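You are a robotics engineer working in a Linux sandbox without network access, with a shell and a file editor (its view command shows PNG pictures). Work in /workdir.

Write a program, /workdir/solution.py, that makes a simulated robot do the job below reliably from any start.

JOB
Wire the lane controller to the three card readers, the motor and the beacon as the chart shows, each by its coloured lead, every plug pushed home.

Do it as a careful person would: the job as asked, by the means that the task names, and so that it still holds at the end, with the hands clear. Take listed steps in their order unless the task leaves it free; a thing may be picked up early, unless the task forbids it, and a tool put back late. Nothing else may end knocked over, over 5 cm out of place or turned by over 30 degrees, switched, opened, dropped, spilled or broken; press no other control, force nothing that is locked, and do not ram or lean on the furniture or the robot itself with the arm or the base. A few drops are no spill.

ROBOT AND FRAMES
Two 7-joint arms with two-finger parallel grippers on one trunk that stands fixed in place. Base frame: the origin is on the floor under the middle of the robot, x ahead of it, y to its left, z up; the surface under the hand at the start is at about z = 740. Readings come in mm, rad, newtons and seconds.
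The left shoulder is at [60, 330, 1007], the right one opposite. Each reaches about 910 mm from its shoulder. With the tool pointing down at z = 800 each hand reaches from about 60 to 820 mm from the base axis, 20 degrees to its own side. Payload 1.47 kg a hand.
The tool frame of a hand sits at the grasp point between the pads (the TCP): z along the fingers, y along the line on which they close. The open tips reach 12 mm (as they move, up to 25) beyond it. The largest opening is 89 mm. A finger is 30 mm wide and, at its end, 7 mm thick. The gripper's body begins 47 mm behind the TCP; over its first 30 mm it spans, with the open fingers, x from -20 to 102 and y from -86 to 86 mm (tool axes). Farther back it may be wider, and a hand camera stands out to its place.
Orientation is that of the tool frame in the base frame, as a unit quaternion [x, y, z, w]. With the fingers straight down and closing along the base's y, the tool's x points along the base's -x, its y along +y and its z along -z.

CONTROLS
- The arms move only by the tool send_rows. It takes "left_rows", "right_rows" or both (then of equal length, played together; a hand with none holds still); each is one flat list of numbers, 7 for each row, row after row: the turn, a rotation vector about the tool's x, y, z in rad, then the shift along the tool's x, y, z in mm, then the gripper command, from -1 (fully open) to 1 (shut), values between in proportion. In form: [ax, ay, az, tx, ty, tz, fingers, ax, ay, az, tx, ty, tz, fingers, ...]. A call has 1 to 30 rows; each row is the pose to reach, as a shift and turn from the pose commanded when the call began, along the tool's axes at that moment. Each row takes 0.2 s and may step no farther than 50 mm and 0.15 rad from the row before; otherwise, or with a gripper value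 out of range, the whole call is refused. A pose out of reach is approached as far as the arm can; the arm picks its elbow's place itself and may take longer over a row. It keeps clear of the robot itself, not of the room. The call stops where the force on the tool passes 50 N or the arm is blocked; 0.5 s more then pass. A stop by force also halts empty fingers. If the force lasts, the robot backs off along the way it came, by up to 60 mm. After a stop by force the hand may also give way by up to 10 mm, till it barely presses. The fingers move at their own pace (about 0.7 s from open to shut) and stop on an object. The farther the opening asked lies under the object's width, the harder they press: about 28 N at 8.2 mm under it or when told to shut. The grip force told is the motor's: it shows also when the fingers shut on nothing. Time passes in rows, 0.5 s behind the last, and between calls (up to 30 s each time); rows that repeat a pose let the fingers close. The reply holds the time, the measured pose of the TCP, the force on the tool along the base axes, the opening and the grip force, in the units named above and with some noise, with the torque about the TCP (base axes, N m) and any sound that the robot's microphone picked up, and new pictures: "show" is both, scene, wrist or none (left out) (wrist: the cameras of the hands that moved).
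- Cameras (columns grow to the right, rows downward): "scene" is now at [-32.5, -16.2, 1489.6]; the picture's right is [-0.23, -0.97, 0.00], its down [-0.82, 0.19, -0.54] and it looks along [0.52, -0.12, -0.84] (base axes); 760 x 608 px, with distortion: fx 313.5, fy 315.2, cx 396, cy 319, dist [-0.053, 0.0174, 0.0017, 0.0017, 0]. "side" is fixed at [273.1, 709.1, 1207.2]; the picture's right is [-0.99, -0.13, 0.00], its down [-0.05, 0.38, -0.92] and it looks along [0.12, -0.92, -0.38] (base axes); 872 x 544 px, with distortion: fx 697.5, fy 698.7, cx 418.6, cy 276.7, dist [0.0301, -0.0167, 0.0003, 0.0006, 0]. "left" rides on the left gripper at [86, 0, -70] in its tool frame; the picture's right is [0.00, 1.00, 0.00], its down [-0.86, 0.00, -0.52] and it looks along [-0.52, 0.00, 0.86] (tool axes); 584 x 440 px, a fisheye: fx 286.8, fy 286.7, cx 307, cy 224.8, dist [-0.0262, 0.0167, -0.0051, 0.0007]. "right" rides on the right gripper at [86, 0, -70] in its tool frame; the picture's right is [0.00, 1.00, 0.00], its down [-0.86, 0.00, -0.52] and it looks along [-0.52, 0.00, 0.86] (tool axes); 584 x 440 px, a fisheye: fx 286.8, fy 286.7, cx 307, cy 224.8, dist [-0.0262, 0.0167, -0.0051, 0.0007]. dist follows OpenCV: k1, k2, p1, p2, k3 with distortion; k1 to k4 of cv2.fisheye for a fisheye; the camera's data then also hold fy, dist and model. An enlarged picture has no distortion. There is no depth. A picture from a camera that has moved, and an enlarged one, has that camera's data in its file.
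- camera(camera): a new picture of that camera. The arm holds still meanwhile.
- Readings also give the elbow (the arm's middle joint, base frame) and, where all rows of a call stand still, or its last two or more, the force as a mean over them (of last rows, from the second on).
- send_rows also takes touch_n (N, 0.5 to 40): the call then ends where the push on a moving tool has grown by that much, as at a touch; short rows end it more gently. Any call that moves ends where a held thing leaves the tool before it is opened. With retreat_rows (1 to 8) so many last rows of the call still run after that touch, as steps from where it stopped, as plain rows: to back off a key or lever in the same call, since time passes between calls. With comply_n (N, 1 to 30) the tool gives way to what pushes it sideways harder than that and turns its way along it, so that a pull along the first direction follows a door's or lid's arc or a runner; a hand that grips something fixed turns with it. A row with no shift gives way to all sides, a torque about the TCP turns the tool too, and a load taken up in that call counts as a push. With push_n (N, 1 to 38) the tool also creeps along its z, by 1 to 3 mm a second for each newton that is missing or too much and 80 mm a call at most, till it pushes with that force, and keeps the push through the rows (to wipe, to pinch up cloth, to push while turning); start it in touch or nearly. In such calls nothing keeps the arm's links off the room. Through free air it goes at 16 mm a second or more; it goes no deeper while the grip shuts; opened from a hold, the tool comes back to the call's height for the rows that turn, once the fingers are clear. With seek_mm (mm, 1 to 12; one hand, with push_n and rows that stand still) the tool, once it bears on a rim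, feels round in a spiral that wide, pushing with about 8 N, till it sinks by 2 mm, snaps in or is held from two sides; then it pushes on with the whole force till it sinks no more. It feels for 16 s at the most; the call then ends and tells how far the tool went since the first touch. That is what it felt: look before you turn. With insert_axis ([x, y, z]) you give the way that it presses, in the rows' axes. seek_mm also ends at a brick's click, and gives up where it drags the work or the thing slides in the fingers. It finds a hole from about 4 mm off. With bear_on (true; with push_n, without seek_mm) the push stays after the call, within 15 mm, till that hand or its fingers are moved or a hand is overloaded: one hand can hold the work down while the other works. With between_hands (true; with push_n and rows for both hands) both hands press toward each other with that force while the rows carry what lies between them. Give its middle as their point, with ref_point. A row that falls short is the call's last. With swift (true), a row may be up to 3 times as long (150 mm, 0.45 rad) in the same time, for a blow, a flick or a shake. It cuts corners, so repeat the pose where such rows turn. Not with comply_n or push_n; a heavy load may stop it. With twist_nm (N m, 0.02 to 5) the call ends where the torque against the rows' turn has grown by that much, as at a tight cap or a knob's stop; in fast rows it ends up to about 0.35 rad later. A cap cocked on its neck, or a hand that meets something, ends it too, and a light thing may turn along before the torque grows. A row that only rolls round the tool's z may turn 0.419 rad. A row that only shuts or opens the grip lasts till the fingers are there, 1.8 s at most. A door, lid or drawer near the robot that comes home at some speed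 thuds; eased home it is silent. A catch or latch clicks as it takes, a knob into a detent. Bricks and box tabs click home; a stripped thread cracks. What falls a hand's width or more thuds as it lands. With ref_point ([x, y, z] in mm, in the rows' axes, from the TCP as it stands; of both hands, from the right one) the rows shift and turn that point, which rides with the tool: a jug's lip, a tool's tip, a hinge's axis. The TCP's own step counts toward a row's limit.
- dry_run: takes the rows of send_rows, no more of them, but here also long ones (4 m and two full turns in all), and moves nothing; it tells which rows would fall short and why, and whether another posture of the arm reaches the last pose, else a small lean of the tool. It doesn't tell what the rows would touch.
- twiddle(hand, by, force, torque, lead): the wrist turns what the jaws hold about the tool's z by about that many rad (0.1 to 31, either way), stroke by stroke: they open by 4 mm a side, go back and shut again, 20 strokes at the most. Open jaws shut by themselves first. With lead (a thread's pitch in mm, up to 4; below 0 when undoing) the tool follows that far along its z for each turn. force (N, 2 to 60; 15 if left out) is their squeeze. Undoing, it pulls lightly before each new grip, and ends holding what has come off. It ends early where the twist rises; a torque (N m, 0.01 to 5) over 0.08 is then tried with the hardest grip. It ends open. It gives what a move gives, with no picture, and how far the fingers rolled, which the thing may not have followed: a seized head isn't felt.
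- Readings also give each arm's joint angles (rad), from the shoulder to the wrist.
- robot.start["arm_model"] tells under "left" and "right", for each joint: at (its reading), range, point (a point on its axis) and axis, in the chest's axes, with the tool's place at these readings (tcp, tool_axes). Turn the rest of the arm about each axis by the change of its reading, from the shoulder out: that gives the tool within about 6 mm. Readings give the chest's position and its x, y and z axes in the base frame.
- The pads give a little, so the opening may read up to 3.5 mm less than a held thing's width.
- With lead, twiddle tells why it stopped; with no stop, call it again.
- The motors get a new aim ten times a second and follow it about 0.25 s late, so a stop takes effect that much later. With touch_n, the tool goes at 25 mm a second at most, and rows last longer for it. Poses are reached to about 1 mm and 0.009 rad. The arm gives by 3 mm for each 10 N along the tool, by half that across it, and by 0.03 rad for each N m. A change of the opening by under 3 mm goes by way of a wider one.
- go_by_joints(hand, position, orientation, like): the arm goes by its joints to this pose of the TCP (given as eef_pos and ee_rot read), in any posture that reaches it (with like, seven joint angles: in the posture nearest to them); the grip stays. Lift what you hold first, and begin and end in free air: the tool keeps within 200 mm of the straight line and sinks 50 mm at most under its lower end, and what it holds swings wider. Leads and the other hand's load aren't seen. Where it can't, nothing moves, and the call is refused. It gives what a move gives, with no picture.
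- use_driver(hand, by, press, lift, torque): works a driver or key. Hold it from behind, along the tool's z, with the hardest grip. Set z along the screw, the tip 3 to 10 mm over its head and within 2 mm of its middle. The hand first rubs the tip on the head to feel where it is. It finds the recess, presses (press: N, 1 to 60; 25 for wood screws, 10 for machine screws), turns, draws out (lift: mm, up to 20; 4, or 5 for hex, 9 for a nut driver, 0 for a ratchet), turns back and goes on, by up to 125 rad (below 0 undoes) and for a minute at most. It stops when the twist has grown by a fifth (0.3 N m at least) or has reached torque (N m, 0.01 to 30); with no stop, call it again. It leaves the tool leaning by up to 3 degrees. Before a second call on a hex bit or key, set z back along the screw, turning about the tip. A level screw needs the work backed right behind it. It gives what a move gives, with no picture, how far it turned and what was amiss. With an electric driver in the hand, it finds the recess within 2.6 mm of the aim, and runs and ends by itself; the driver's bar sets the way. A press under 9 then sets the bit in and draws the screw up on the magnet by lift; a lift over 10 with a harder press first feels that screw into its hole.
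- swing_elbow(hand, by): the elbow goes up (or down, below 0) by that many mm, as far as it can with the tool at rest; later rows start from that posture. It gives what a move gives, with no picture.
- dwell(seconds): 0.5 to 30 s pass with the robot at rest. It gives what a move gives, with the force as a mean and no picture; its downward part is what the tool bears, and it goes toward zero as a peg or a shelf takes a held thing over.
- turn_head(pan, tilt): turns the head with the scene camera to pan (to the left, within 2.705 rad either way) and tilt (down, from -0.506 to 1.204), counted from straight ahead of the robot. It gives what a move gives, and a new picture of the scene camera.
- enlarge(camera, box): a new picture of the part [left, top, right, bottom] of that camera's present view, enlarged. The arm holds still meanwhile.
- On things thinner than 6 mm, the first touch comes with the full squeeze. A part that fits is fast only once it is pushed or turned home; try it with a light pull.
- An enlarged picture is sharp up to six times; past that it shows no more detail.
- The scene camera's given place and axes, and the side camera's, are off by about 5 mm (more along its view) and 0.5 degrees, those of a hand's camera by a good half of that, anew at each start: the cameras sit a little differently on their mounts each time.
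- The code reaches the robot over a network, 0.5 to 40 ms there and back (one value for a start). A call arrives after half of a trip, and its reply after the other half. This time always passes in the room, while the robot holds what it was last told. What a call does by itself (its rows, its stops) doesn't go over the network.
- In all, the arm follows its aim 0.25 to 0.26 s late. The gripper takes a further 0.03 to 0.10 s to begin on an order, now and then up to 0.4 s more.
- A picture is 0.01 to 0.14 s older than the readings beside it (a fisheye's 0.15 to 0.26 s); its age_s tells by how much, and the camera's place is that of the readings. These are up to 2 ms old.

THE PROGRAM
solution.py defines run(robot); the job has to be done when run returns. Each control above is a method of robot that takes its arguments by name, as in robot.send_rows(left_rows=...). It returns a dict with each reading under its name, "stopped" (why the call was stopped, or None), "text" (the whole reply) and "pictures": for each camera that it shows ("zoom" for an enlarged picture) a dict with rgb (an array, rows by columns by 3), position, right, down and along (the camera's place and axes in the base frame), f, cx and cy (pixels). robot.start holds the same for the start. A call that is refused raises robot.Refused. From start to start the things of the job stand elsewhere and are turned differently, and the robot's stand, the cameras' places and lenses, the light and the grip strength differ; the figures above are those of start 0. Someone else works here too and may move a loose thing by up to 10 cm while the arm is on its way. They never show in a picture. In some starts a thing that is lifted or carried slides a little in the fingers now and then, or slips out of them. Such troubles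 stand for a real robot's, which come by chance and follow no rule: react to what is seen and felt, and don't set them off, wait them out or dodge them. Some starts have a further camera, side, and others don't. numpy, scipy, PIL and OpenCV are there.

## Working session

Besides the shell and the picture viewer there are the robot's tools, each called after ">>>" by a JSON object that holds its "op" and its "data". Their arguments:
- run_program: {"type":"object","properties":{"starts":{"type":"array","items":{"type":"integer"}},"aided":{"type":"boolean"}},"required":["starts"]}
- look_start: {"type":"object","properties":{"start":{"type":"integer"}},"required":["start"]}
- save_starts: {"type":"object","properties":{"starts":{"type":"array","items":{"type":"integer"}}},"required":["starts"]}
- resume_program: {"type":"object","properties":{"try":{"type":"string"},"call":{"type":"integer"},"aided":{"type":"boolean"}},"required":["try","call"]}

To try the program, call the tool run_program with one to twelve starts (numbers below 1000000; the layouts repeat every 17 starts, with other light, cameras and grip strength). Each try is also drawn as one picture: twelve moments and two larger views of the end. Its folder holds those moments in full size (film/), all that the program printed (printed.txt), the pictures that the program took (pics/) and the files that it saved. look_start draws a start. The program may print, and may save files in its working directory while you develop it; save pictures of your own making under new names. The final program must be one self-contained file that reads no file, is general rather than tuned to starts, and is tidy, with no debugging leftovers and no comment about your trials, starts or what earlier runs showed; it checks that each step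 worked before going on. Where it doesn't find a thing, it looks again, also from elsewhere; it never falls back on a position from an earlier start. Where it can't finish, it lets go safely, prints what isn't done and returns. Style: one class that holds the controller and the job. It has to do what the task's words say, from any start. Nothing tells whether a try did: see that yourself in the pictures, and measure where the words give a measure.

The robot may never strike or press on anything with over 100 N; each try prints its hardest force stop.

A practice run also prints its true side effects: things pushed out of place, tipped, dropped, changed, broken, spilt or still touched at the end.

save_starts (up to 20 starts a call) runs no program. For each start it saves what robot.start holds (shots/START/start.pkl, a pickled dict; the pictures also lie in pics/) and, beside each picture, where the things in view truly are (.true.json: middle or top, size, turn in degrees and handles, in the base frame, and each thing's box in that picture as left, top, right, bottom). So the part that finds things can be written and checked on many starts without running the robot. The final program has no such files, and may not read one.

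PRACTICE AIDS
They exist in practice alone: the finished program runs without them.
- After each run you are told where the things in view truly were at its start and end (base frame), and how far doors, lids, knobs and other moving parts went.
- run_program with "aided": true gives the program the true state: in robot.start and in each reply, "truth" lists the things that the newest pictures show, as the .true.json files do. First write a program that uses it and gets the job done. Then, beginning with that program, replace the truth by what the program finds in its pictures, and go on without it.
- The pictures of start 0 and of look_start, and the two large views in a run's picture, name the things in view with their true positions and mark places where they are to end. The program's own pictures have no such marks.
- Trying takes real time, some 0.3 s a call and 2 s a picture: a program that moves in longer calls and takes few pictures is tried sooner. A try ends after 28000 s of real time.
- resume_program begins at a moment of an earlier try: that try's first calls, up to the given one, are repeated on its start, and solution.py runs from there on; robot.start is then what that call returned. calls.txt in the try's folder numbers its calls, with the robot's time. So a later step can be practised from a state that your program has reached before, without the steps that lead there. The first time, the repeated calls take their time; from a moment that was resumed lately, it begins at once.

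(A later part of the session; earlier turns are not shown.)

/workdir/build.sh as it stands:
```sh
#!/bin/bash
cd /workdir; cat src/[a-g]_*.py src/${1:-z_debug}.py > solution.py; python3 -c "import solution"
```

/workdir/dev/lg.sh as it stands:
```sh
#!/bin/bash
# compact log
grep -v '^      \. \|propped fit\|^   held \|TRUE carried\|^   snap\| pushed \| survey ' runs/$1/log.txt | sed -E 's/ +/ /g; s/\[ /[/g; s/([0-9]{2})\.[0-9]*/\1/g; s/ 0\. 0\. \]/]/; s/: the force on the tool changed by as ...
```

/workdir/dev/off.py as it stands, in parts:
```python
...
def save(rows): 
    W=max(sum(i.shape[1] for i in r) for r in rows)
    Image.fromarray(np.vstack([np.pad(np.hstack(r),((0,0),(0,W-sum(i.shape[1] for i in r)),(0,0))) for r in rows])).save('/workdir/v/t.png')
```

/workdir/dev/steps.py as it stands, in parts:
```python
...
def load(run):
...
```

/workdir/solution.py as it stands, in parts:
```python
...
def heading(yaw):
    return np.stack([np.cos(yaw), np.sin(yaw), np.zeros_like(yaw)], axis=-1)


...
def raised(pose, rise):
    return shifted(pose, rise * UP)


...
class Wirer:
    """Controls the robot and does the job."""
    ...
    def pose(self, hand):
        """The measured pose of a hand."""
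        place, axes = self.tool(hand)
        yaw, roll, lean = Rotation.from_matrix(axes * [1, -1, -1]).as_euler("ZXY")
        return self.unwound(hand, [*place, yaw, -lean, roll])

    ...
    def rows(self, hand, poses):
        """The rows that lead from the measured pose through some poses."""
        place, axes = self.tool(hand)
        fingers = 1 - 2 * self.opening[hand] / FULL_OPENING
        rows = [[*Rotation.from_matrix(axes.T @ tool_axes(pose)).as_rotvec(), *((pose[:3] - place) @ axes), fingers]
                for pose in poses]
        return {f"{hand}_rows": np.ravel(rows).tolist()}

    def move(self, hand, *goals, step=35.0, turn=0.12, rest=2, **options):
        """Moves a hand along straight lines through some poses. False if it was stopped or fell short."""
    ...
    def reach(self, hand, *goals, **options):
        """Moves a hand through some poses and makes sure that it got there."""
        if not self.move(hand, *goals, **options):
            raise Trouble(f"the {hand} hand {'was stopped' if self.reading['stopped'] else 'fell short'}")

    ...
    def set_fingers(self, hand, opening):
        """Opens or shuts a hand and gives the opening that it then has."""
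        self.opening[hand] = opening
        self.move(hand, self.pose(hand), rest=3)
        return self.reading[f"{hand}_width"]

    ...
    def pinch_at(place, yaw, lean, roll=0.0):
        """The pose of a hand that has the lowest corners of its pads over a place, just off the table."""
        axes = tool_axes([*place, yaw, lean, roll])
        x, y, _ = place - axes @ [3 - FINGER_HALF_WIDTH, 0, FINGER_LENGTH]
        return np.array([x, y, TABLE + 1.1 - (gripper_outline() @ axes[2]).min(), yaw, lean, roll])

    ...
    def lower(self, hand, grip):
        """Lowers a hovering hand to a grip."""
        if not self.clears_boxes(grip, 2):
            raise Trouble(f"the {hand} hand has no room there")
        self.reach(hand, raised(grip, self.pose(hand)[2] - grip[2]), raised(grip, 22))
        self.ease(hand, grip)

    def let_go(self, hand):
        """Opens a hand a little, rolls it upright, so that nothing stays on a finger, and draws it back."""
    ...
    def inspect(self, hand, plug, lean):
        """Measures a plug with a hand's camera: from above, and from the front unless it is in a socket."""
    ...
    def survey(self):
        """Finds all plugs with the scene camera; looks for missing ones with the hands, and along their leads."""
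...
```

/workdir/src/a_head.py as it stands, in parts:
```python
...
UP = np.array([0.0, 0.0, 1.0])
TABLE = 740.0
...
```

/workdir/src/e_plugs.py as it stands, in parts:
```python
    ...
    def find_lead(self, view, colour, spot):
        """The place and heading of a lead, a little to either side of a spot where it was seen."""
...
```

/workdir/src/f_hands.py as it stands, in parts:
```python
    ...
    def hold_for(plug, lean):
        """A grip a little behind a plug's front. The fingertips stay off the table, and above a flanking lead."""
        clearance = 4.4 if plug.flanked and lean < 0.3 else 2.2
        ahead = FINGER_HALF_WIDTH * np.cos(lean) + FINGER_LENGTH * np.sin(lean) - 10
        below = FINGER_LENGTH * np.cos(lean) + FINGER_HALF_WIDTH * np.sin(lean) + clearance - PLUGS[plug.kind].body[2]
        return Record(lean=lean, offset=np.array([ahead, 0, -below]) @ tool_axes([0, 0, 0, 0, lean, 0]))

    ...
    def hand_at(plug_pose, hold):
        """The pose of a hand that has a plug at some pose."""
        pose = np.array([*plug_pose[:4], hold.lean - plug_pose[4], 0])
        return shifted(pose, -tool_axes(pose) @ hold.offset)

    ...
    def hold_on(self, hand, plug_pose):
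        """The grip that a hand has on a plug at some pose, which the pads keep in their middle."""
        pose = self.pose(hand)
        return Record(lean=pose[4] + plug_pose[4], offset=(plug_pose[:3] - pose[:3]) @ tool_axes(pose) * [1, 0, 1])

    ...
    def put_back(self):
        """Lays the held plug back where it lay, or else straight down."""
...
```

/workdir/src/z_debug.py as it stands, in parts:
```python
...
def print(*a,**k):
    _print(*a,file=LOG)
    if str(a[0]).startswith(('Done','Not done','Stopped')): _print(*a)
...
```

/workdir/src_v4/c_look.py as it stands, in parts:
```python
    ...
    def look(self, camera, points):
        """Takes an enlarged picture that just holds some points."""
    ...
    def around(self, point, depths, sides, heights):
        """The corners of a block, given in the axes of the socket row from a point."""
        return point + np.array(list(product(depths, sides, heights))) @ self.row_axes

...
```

View /workdir/v/t.png

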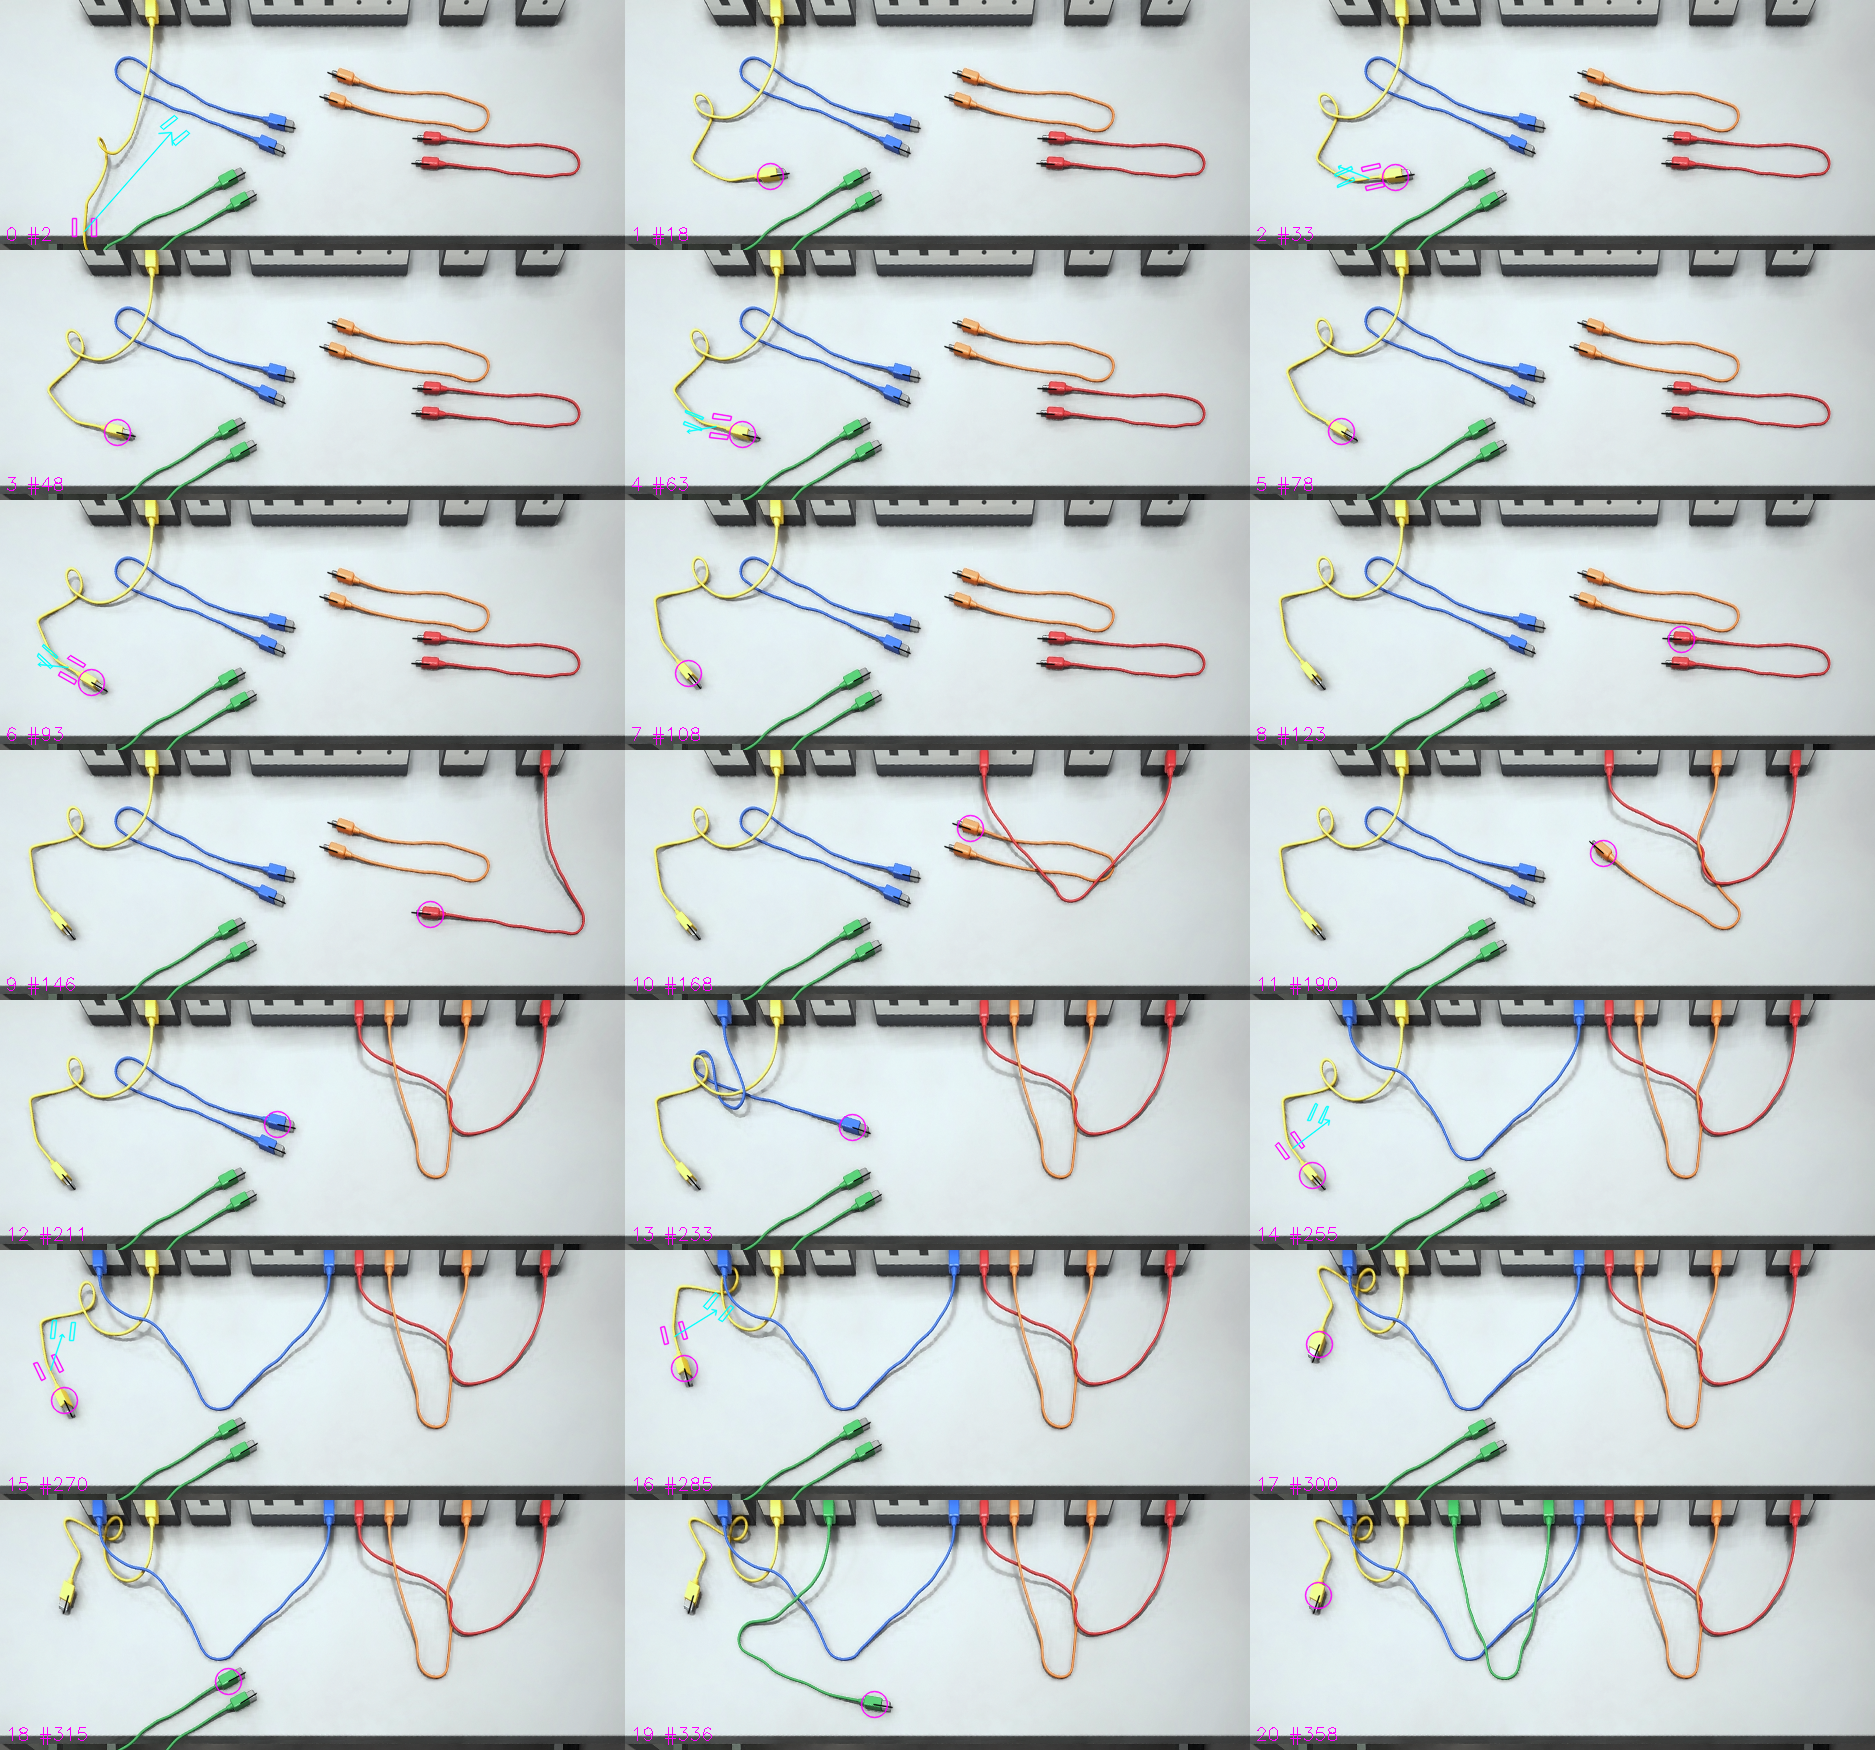

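```bash
cd /workdir && grep -c "narrow side" runs/*/log.txt | grep -v ':0'; grep -E '^#(3[3-9]|4[0-6]) ' runs/029_start1026/moves.txt | cut -c1-120; sed -n 160,166p runs/029_start1026/calls.txt; sed -n 192,210p runs/029_start1026/calls.txt; python3 -c "
import json
T=json.load(open('/workdir/shots/10/pics/000_scene.true.json'))['things']
for t in T:
    if 'blue' in t['name'] or 'green' in t['name']: print(t)
"
```

```text
runs/016_start10/log.txt:2
runs/017_start27/log.txt:2
runs/023_start1013/log.txt:2
runs/027_start1026/log.txt:2
runs/027_start1030/log.txt:3
runs/027_start1047/log.txt:2
runs/029_start1026/log.txt:4
#34 t356.1 go_by_joints left 0 [426.6 429.4 904.9 -78.   14.9  -0.1] [-0.682, -0.188, 0.281, 2.426, 0.368, 0.984, -1.988
#35 t357.8 send_rows left 6 [454.  435.5 831.  -77.9  14.9   0.2] [-0.658, 0.054, 0.293, 2.417, 0.363, 0.745, -2.0] w 24
#37 t360.0 send_rows left 7 [466.7 367.2 790.4 -86.9  15.   -0.1] [-0.553, 0.168, 0.368, 2.435, 0.347, 0.616, -1.997] w 
#38 t362.1 send_rows left 8 [466.8 367.3 769.6 -86.3  15.   -0.1] [-0.546, 0.227, 0.363, 2.44, 0.347, 0.552, -2.0] w 24.
#39 t363.2 send_rows left 3 [467.1 366.3 768.7 -86.3  15.    0. ] [-0.545, 0.229, 0.365, 2.442, 0.347, 0.546, -1.998] w 
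#40 t364.8 send_rows left 4 [467.2 366.4 768.9 -86.3  15.    0. ] [-0.546, 0.229, 0.365, 2.44, 0.347, 0.546, -1.998] w 3
#41 t369.3 send_rows left 19 [488.9 417.1 792.7 -78.   14.5 -54.4] [-0.435, 0.96, 0.192, 1.26, 0.075, 1.878, -1.485] w 3
#42 t371.0 send_rows left 6 [489.1 416.3 779.4 -77.5  14.6 -54.5] [-0.435, 0.983, 0.19, 1.26, 0.077, 1.855, -1.484] w 3.
#43 t372.5 send_rows left 4 [489.1 416.3 779.5 -77.5  14.6 -54.5] [-0.435, 0.983, 0.19, 1.26, 0.077, 1.855, -1.484] w 24
#44 t375.2 send_rows left 11 [467.5 420.9 823.4 -77.4  14.9   0.3] [-0.625, 0.094, 0.307, 2.4, 0.361, 0.707, -1.953] w 2
#45 t376.4 send_rows left 3 [439.2 413.9 905.3 -77.4  14.9   0.3] [-0.628, -0.176, 0.278, 2.417, 0.377, 0.96, -1.936] w 
#46 t378.7 go_by_joints left 0 [ 299.5  459.9 1020.2    0.1    0.3   -0.1] [-0.48, -0.726, -0.016, 2.503, -0.005, 1.361,
160 283.6 s send_rows
161 285.0 s send_rows
162 287.3 s go_by_joints
163 287.3 s enlarge
164 287.4 s enlarge
165 297.7 s go_by_joints
166 299.4 s send_rows
192 345.8 s send_rows
193 348.1 s go_by_joints
194 348.1 s enlarge
195 348.1 s enlarge
196 356.1 s go_by_joints
197 357.8 s send_rows
198 357.8 s enlarge
199 360.0 s send_rows
200 362.1 s send_rows
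201 363.2 s send_rows
202 364.8 s send_rows
203 369.3 s send_rows
204 371.0 s send_rows
205 372.5 s send_rows
206 375.2 s send_rows
207 376.4 s send_rows
208 378.7 s go_by_joints
209 378.7 s enlarge
210 378.8 s enlarge
{'name': 'green lead', 'centre': [478.0, 383.0, 745.0], 'corners': [[430.0, 278.0, 747.0], [472.0, 267.0, 748.0], [518.0, 477.0, 742.0], [487.0, 484.0, 744.0]], 'top_z': 748.0, 'box': [272, 298, 339, 332]}
{'name': 'green plug', 'centre': [427.0, 254.0, 747.0], 'size': [16.0, 14.0, 51.0], 'yaw': 171.0, 'tilt': 90, 'foot_top_z': [740.0, 754.0], 'box': [331, 330, 348, 339]}
{'name': 'green plug', 'centre': [465.0, 245.0, 747.0], 'size': [16.0, 14.0, 51.0], 'yaw': 164.0, 'tilt': 89, 'foot_top_z': [740.0, 755.0], 'box': [339, 319, 355, 329]}
{'name': 'blue lead', 'centre': [493.0, 339.0, 753.0], 'corners': [[452.0, 453.0, 766.0], [510.0, 208.0, 748.0], [548.0, 220.0, 748.0], [452.0, 453.0, 766.0]], 'top_z': 785.0, 'box': [274, 302, 362, 316]}
{'name': 'blue plug', 'centre': [514.0, 185.0, 748.0], 'size': [16.0, 14.0, 51.0], 'yaw': -120.0, 'tilt': 90, 'foot_top_z': [740.0, 756.0], 'box': [362, 310, 379, 316]}
{'name': 'blue plug', 'centre': [555.0, 198.0, 748.0], 'size': [16.0, 14.0, 51.0], 'yaw': -114.0, 'tilt': 90, 'foot_top_z': [740.0, 756.0], 'box': [362, 299, 378, 306]}
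```

```bash
cd /workdir && cat > dev/exp.sh <<'EOF'
#!/bin/bash
# dev/exp.sh RUN STATE : z_exp build whose w() gives a Wirer from a saved state
cd /workdir; ./build.sh z_exp
python3 - "$1" "$2" <<'PY'
import sys,base64,zlib
b=base64.b64encode(zlib.compress(open('runs/%s/state_%03d.pkl'%(sys.argv[1],int(sys.argv[2])),'rb').read()))
open('solution.py','a').write('''
def saved(robot):
    import base64,zlib,pickle
    w=Wirer.__new__(Wirer); w.__dict__=pickle.loads(zlib.decompress(base64.b64decode(%r)))
    w.robot=robot; w.reading={**w.reading,**robot.start}
    return w
'''%b)
PY
EOF
chmod +x dev/exp.sh; cat > src/z_exp.py <<'EOF'


np.set_printoptions(precision=1,suppress=True,linewidth=220)
def run(robot):
    from PIL import Image
    w=saved(robot); h='left'; rows=[]
    def true(r):
        T=[t for t in r['truth'] if t['name']=='yellow plug' and t['centre'][0]<660]
        return [(t['centre'],t['tilt'],t['foot_top_z']) for t in T]
    def snap(t):
        r=robot.enlarge(camera=h,box=[210,150,410,350])
        rows[-1].append(cv2.resize(r['pictures']['zoom']['rgb'],(250,250))); print('  ',t,w.reading[h+'_width'],true(r))
    for pre,roll in ((0,-0.95),(0,0.95),(0.35,-0.95),(-0.35,0.95)):
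        rows.append([]); print(pre,roll)
        plug=[p for p in w.survey() if p.colour=='yellow' and not p.socket][0]
        plug=w.inspect(h,plug,0.26); snap('before')
        place=plug.pose[:3]-27*heading(plug.pose[3]); yaw=plug.pose[3]
        grip=w.pinch_at(place,yaw,0.26,pre)
        w.reach(h,raised(grip,50)); w.lower(h,grip); w.set_fingers(h,0); snap('pinched')
        land=w.pinch_at(place,yaw,0.26,roll)
        w.move(h,raised(grip,10),raised(land,10),step=8,turn=0.08); w.move(h,raised(land,0),step=4,touch_n=3); snap('rolled')
        w.set_fingers(h,12); snap('half open')
        w.set_fingers(h,24); snap('open')
        w.let_go(h); snap('gone')
    Image.fromarray(np.vstack([np.hstack(r) for r in rows])).save('seq.png')
EOF
dev/exp.sh 029_start1026 33
```

```text
(no output)
```

>>> {"op": "resume_program", "data": {"try": "029_start1026", "call": 193, "aided": true}}

```text
start 1026: the program ran to its end; ended at 484 s after 102 calls; force stops 0; side effects: none; picture: runs/030_start1026/film.png
truly, at the start (base frame, mm): yellow lead middle [685.0, 290.0, 751.0]; yellow plug middle [641.0, 162.0, 747.0], turned 163.0 degrees; yellow plug middle [680.0, 150.0, 747.0], turned 163.0 degrees; green lead middle [384.0, 302.0, 740.0]; green plug middle [431.0, 171.0, 747.0], turned -152.0 degrees; green plug middle [466.0, 190.0, 747.0], turned -152.0 degrees; blue lead middle [601.0, 261.0, 743.0]; blue plug middle [521.0, 127.0, 747.0], turned 157.0 degrees; blue plug middle [557.0, 111.0, 747.0], turned 157.0 degrees; red lead middle [502.0, -267.0, 743.0]; red plug middle [492.0, -131.0, 747.0], turned -4.0 degrees; red plug middle [532.0, -134.0, 747.0], turned -4.0 degrees; orange lead middle [583.0, -122.0, 743.0]; orange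 plug middle [592.0, 17.0, 747.0], turned -19.0 degrees; orange plug middle [630.0, 4.0, 747.0], turned -19.0 degrees
truly, at the end (base frame, mm): yellow lead middle [546.0, 376.0, 752.0]; yellow plug middle [702.0, 300.0, 780.0], turned -90.0 degrees; yellow plug middle [438.0, 305.0, 749.0], turned 171.0 degrees; green lead middle [379.0, 299.0, 738.0]; green plug middle [431.0, 171.0, 747.0], turned -152.0 degrees; green plug middle [466.0, 190.0, 747.0], turned -152.0 degrees; blue lead middle [598.0, 262.0, 743.0]; blue plug middle [521.0, 127.0, 747.0], turned 156.0 degrees; blue plug middle [556.0, 112.0, 747.0], turned 165.0 degrees; red lead middle [502.0, -267.0, 743.0]; red plug middle [492.0, -131.0, 747.0], turned -4.0 degrees; red plug middle [532.0, -134.0, 747.0], turned -4.0 degrees; orange lead middle [583.0, -122.0, 743.0]; orange plug middle [592.0, 17.0, 747.0], turned -19.0 degrees; orange plug middle [630.0, 4.0, 747.0], turned -19.0 degrees
0 -0.95
   before 23.9 [([438.0, 321.0, 749.0], 90, [740.0, 758.0])]
   pinched 14.2 [([438.0, 321.0, 749.0], 91, [740.0, 758.0])]
   rolled 14.2 [([443.0, 319.0, 762.0], 90, [751.0, 772.0])]
   half open 14.2 [([443.0, 319.0, 762.0], 91, [751.0, 773.0])]
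   open 23.5 [([438.0, 316.0, 748.0], 90, [740.0, 757.0])]
   gone 23.5 [([439.0, 316.0, 748.0], 90, [740.0, 756.0])]
0 0.95
   before 23.5 [([439.0, 316.0, 748.0], 90, [740.0, 756.0])]
   pinched 14.2 [([438.0, 316.0, 748.0], 90, [740.0, 756.0])]
   rolled 14.2 [([434.0, 318.0, 761.0], 91, [750.0, 771.0])]
   half open 14.2 [([434.0, 318.0, 761.0], 91, [750.0, 771.0])]
   open 23.7 [([439.0, 311.0, 749.0], 90, [740.0, 757.0])]
   gone 23.7 [([439.0, 311.0, 749.0], 90, [740.0, 757.0])]
0.35 -0.95
   before 23.7 [([439.0, 311.0, 749.0], 90, [740.0, 757.0])]
   pinched 14.4 [([436.0, 311.0, 749.0], 90, [740.0, 759.0])]
   rolled 14.4 [([439.0, 310.0, 759.0], 91, [749.0, 769.0])]
   half open 14.4 [([439.0, 310.0, 759.0], 91, [749.0, 769.0])]
   open 23.7 [([439.0, 309.0, 748.0], 90, [740.0, 756.0])]
   gone 23.7 [([439.0, 309.0, 748.0], 90, [740.0, 756.0])]
-0.35 0.95
   before 23.7 [([439.0, 309.0, 748.0], 90, [740.0, 756.0])]
   pinched 14.7 [([440.0, 308.0, 748.0], 91, [740.0, 757.0])]
   rolled 0.0 [([439.0, 305.0, 748.0], 90, [740.0, 756.0])]
   half open 12.1 [([438.0, 305.0, 749.0], 90, [740.0, 757.0])]
   open 24.3 [([436.0, 306.0, 751.0], 92, [740.0, 761.0])]
   gone 23.9 [([438.0, 305.0, 749.0], 90, [740.0, 758.0])]
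```

View /workdir/runs/030_start1026/seq.png

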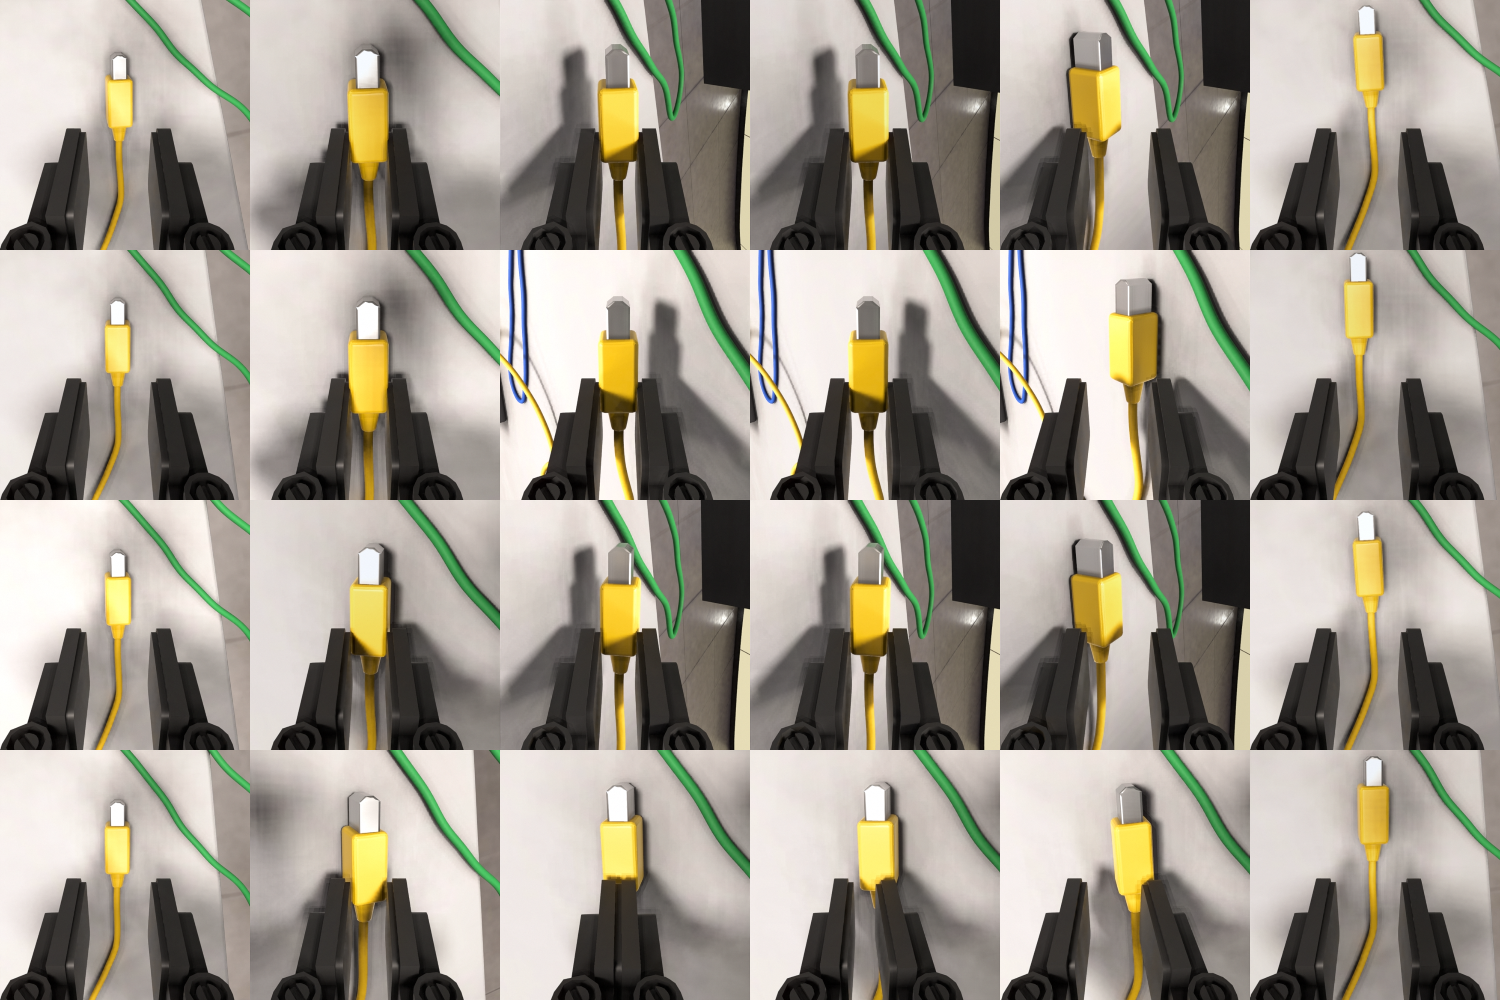

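```bash
cd /workdir && ./build.sh z_debug && diff -r src src_v4 | grep -c '^[<>]'
```

```text
130
```

```bash
cd /workdir && python3 - <<'EOF'
s=open('src/z_exp.py').read()
s=s.replace("for pre,roll in ((0,-0.95),(0,0.95),(0.35,-0.95),(-0.35,0.95)):","for pre,roll in ((0,-0.95),(0,0.95),(0.25,-1.1),(-0.25,1.1)):")
s=s.replace("place=plug.pose[:3]-27*heading(plug.pose[3]); yaw=plug.pose[3]",
"spot=w.find_lead(w.look(h,w.around(plug.pose[:3],[-70,70],[-70,70],[0])),'yellow',np.array([*(plug.pose[:3]-46*heading(plug.pose[3])-4*UP),plug.pose[3]])); place,yaw=spot[:3],spot[3]")
s=s.replace("box=[210,150,410,350]","box=[190,90,430,330]")
open('src/z_exp.py','w').write(s)
EOF
dev/exp.sh 029_start1026 33
```

```text
(no output)
```

>>> {"op": "resume_program", "data": {"try": "029_start1026", "call": 193, "aided": true}}

```text
start 1026: the program ran to its end; ended at 493 s after 106 calls; force stops 0; side effects: none; picture: runs/031_start1026/film.png
truly, at the start (base frame, mm): yellow lead middle [685.0, 290.0, 751.0]; yellow plug middle [641.0, 162.0, 747.0], turned 163.0 degrees; yellow plug middle [680.0, 150.0, 747.0], turned 163.0 degrees; green lead middle [384.0, 302.0, 740.0]; green plug middle [431.0, 171.0, 747.0], turned -152.0 degrees; green plug middle [466.0, 190.0, 747.0], turned -152.0 degrees; blue lead middle [601.0, 261.0, 743.0]; blue plug middle [521.0, 127.0, 747.0], turned 157.0 degrees; blue plug middle [557.0, 111.0, 747.0], turned 157.0 degrees; red lead middle [502.0, -267.0, 743.0]; red plug middle [492.0, -131.0, 747.0], turned -4.0 degrees; red plug middle [532.0, -134.0, 747.0], turned -4.0 degrees; orange lead middle [583.0, -122.0, 743.0]; orange plug middle [592.0, 17.0, 747.0], turned -19.0 degrees; orange plug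 middle [630.0, 4.0, 747.0], turned -19.0 degrees
truly, at the end (base frame, mm): yellow lead middle [549.0, 382.0, 752.0]; yellow plug middle [702.0, 300.0, 780.0], turned -90.0 degrees; yellow plug middle [435.0, 321.0, 748.0], turned 152.0 degrees; green lead middle [379.0, 299.0, 738.0]; green plug middle [431.0, 171.0, 747.0], turned -152.0 degrees; green plug middle [466.0, 190.0, 747.0], turned -152.0 degrees; blue lead middle [598.0, 262.0, 743.0]; blue plug middle [521.0, 127.0, 747.0], turned 156.0 degrees; blue plug middle [556.0, 112.0, 747.0], turned 165.0 degrees; red lead middle [502.0, -267.0, 743.0]; red plug middle [492.0, -131.0, 747.0], turned -4.0 degrees; red plug middle [532.0, -134.0, 747.0], turned -4.0 degrees; orange lead middle [583.0, -122.0, 743.0]; orange plug middle [592.0, 17.0, 747.0], turned -19.0 degrees; orange plug middle [630.0, 4.0, 747.0], turned -19.0 degrees
0 -0.95
   before 23.9 [([438.0, 321.0, 749.0], 90, [740.0, 758.0])]
   pinched 3.4 [([439.0, 320.0, 748.0], 92, [740.0, 757.0])]
   rolled 3.2 [([441.0, 320.0, 758.0], 85, [748.0, 769.0])]
   half open 12.4 [([444.0, 319.0, 751.0], 83, [738.0, 763.0])]
   open 24.5 [([446.0, 319.0, 748.0], 90, [740.0, 756.0])]
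   gone 24.5 [([446.0, 318.0, 748.0], 90, [740.0, 756.0])]
0 0.95
   before 24.5 [([446.0, 318.0, 748.0], 90, [740.0, 756.0])]
   pinched 3.7 [([446.0, 318.0, 749.0], 94, [739.0, 759.0])]
   rolled 3.2 [([443.0, 319.0, 757.0], 84, [744.0, 770.0])]
   half open 12.5 [([440.0, 320.0, 751.0], 82, [738.0, 763.0])]
   open 24.4 [([438.0, 320.0, 750.0], 88, [739.0, 760.0])]
   gone 24.4 [([438.0, 318.0, 748.0], 90, [740.0, 756.0])]
0.25 -1.1
   before 24.4 [([438.0, 318.0, 748.0], 90, [740.0, 756.0])]
   pinched 1.9 [([438.0, 318.0, 748.0], 90, [740.0, 756.0])]
   rolled 1.9 [([434.0, 321.0, 754.0], 70, [737.0, 770.0])]
   half open 11.3 [([434.0, 320.0, 748.0], 90, [740.0, 756.0])]
   open 24.3 [([434.0, 320.0, 748.0], 90, [740.0, 756.0])]
   gone 24.3 [([434.0, 320.0, 748.0], 90, [740.0, 756.0])]
-0.25 1.1
   before 24.3 [([434.0, 320.0, 748.0], 90, [740.0, 756.0])]
   pinched 1.6 [([434.0, 320.0, 748.0], 90, [740.0, 756.0])]
   rolled 1.2 [([435.0, 322.0, 753.0], 71, [737.0, 770.0])]
   half open 12.0 [([435.0, 321.0, 748.0], 90, [740.0, 756.0])]
   open 24.2 [([435.0, 321.0, 748.0], 90, [740.0, 756.0])]
   gone 24.2 [([435.0, 321.0, 748.0], 90, [740.0, 756.0])]
```

View /workdir/runs/031_start1026/seq.png

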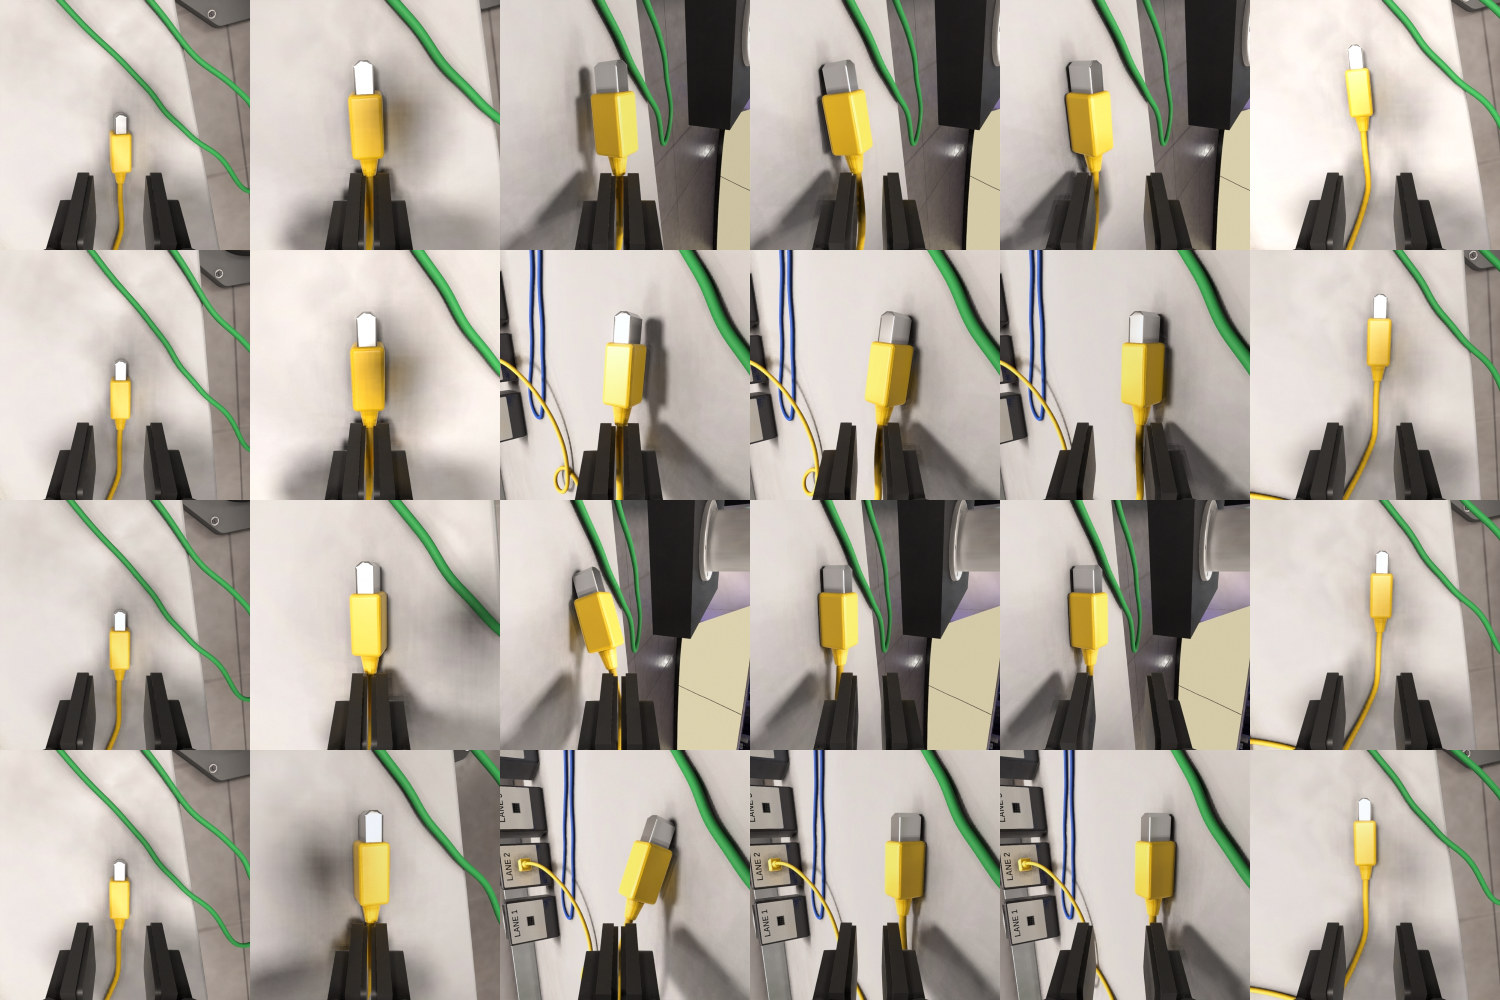

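```bash
cd /workdir && cat > src/z_exp.py <<'EOF'


np.set_printoptions(precision=1,suppress=True,linewidth=220)
def run(robot):
    from PIL import Image
    w=saved(robot); h='left'; ims=[]
    def true(r):
        T=[t for t in r['truth'] if t['name']=='yellow plug' and t['centre'][0]<680]
        return [(t['centre'],t['tilt'],t['foot_top_z']) for t in T]
    for x,y,yaw in ((620,220,0),(500,300,-90),(480,420,30),(470,80,-60),(600,420,60),(450,300,-90),(600,200,0),(0,0,0)):
        plug=[p for p in w.survey() if p.colour=='yellow' and not p.socket][0]
        ims.append(cv2.resize(w.overview[0].rgb,(480,330))); print(true(w.reading))
        if not x: break
        try:
            plug=w.inspect(h,plug,0.1)
            w.lower(h,w.hand_at(plug.pose,w.hold_for(plug,0.1))); print('width',w.set_fingers(h,0),'to',x,y,yaw)
            w.held=Record(hand=h,colour='yellow',hold=w.hold_on(h,plug.pose),origin=np.array([x,y,TABLE+8,np.radians(yaw),0,0]))
            w.put_back()
        except Trouble as e: print(e)
        w.let_go(h)
    Image.fromarray(np.vstack([np.hstack(ims[:4]),np.hstack(ims[4:])])).save('seq.png')
EOF
dev/exp.sh 029_start1026 33
```

```text
(no output)
```

>>> {"op": "resume_program", "data": {"try": "029_start1026", "call": 193, "aided": true}}

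```text
start 1026: the program ran to its end; ended at 616 s after 125 calls; force stops 0; side effects: none; picture: runs/032_start1026/film.png
truly, at the start (base frame, mm): yellow lead middle [685.0, 290.0, 751.0]; yellow plug middle [641.0, 162.0, 747.0], turned 163.0 degrees; yellow plug middle [680.0, 150.0, 747.0], turned 163.0 degrees; green lead middle [384.0, 302.0, 740.0]; green plug middle [431.0, 171.0, 747.0], turned -152.0 degrees; green plug middle [466.0, 190.0, 747.0], turned -152.0 degrees; blue lead middle [601.0, 261.0, 743.0]; blue plug middle [521.0, 127.0, 747.0], turned 157.0 degrees; blue plug middle [557.0, 111.0, 747.0], turned 157.0 degrees; red lead middle [502.0, -267.0, 743.0]; red plug middle [492.0, -131.0, 747.0], turned -4.0 degrees; red plug middle [532.0, -134.0, 747.0], turned -4.0 degrees; orange lead middle [583.0, -122.0, 743.0]; orange plug middle [592.0, 17.0, 747.0], turned -19.0 degrees; orange plug middle [630.0, 4.0, 747.0], turned -19.0 degrees
truly, at the end (base frame, mm): yellow lead middle [543.0, 280.0, 751.0]; yellow plug middle [702.0, 300.0, 780.0], turned -90.0 degrees; yellow plug middle [602.0, 203.0, 750.0], turned -80.0 degrees; green lead middle [379.0, 299.0, 738.0]; green plug middle [431.0, 171.0, 747.0], turned -152.0 degrees; green plug middle [466.0, 190.0, 747.0], turned -152.0 degrees; blue lead middle [598.0, 262.0, 743.0]; blue plug middle [521.0, 127.0, 747.0], turned 155.0 degrees; blue plug middle [556.0, 112.0, 747.0], turned 165.0 degrees; red lead middle [502.0, -267.0, 743.0]; red plug middle [492.0, -131.0, 747.0], turned -4.0 degrees; red plug middle [532.0, -134.0, 747.0], turned -4.0 degrees; orange lead middle [583.0, -122.0, 743.0]; orange plug middle [592.0, 17.0, 747.0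], turned -19.0 degrees; orange plug middle [630.0, 4.0, 747.0], turned -19.0 degrees
[([438.0, 321.0, 749.0], 90, [740.0, 758.0])]
width 14.1 to 620 220 0
[([622.0, 219.0, 749.0], 90, [740.0, 759.0])]
width 14.0 to 500 300 -90
[([500.0, 296.0, 749.0], 90, [740.0, 758.0])]
width 14.0 to 480 420 30
[([492.0, 356.0, 750.0], 90, [740.0, 760.0])]
width 14.3 to 470 80 -60
[([473.0, 80.0, 751.0], 85, [739.0, 763.0])]
width 14.0 to 600 420 60
[([597.0, 413.0, 750.0], 90, [740.0, 760.0])]
width 14.4 to 450 300 -90
[([452.0, 300.0, 750.0], 90, [740.0, 760.0])]
width 14.4 to 600 200 0
[([602.0, 203.0, 750.0], 90, [740.0, 760.0])]
```

View /workdir/runs/032_start1026/seq.png

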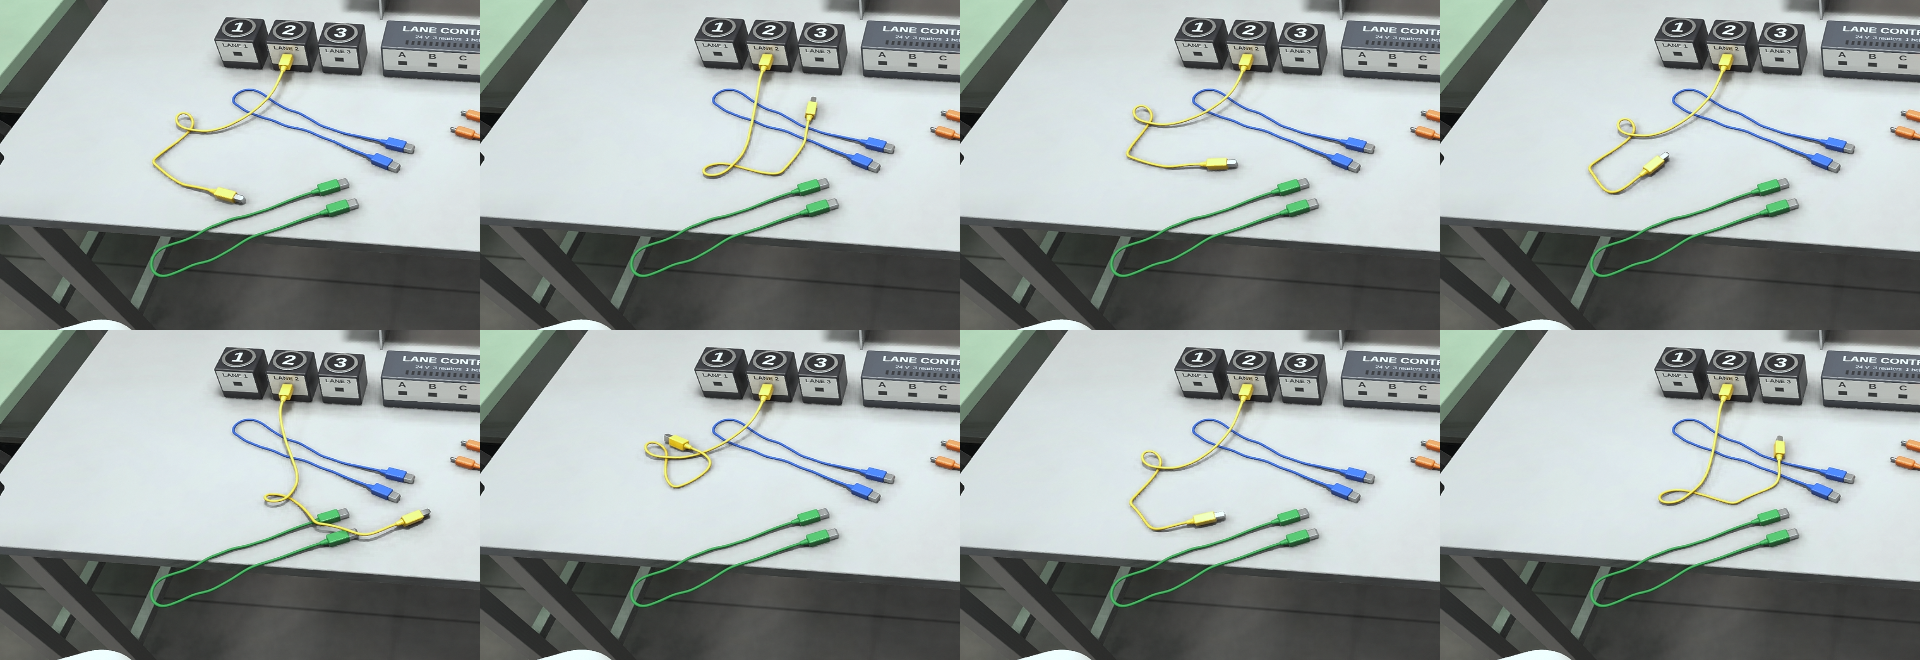

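```bash
cd /workdir && ./build.sh z_debug; rm -f v/t.png; python3 dev/steps.py 027_start1026 0 9; for r in 009_start6 018_start23 022_start1009; do echo $r; dev/lg.sh $r | grep -E 'TOW|Setback|Done' | cut -c1-160; done
```

```text
009_start6
018_start23
#73 TOW yellow [680 151 747 264] fit 0.92 left at [644 401 743 567] grip [649 403 768 747 14 0. ] to [587 383 768 31 14 0. ] laid [643 84 747 267] cost 588 cpu 
#88 TOW yellow [681 152 747 278] fit 0.92 left at [674 199 743 472 ] grip [672 200 769 695 31 0. ] to [582 191 769 2. 31 0. ] laid [631 182 747 348] cost 251 cp
Done: every plug is home.
022_start1009
#74 TOW yellow [681 151 747 264] fit 0.91 left at [645 401 743 568 ] grip [649 404 768 748 14 0. ] to [588 383 768 31 14 0. ] laid [645 84 747 267] cost 590 cpu
#89 TOW yellow [682 152 747 277] fit 0.90 left at [678 199 743 466] grip [676 201 769 689 31 0. ] to [585 199 769 -3.6 31 0. ] laid [634 186 747 347] cost 259 c
Done: every plug is home.grep: runs/009_start6/log.txt: No such file or directory
```

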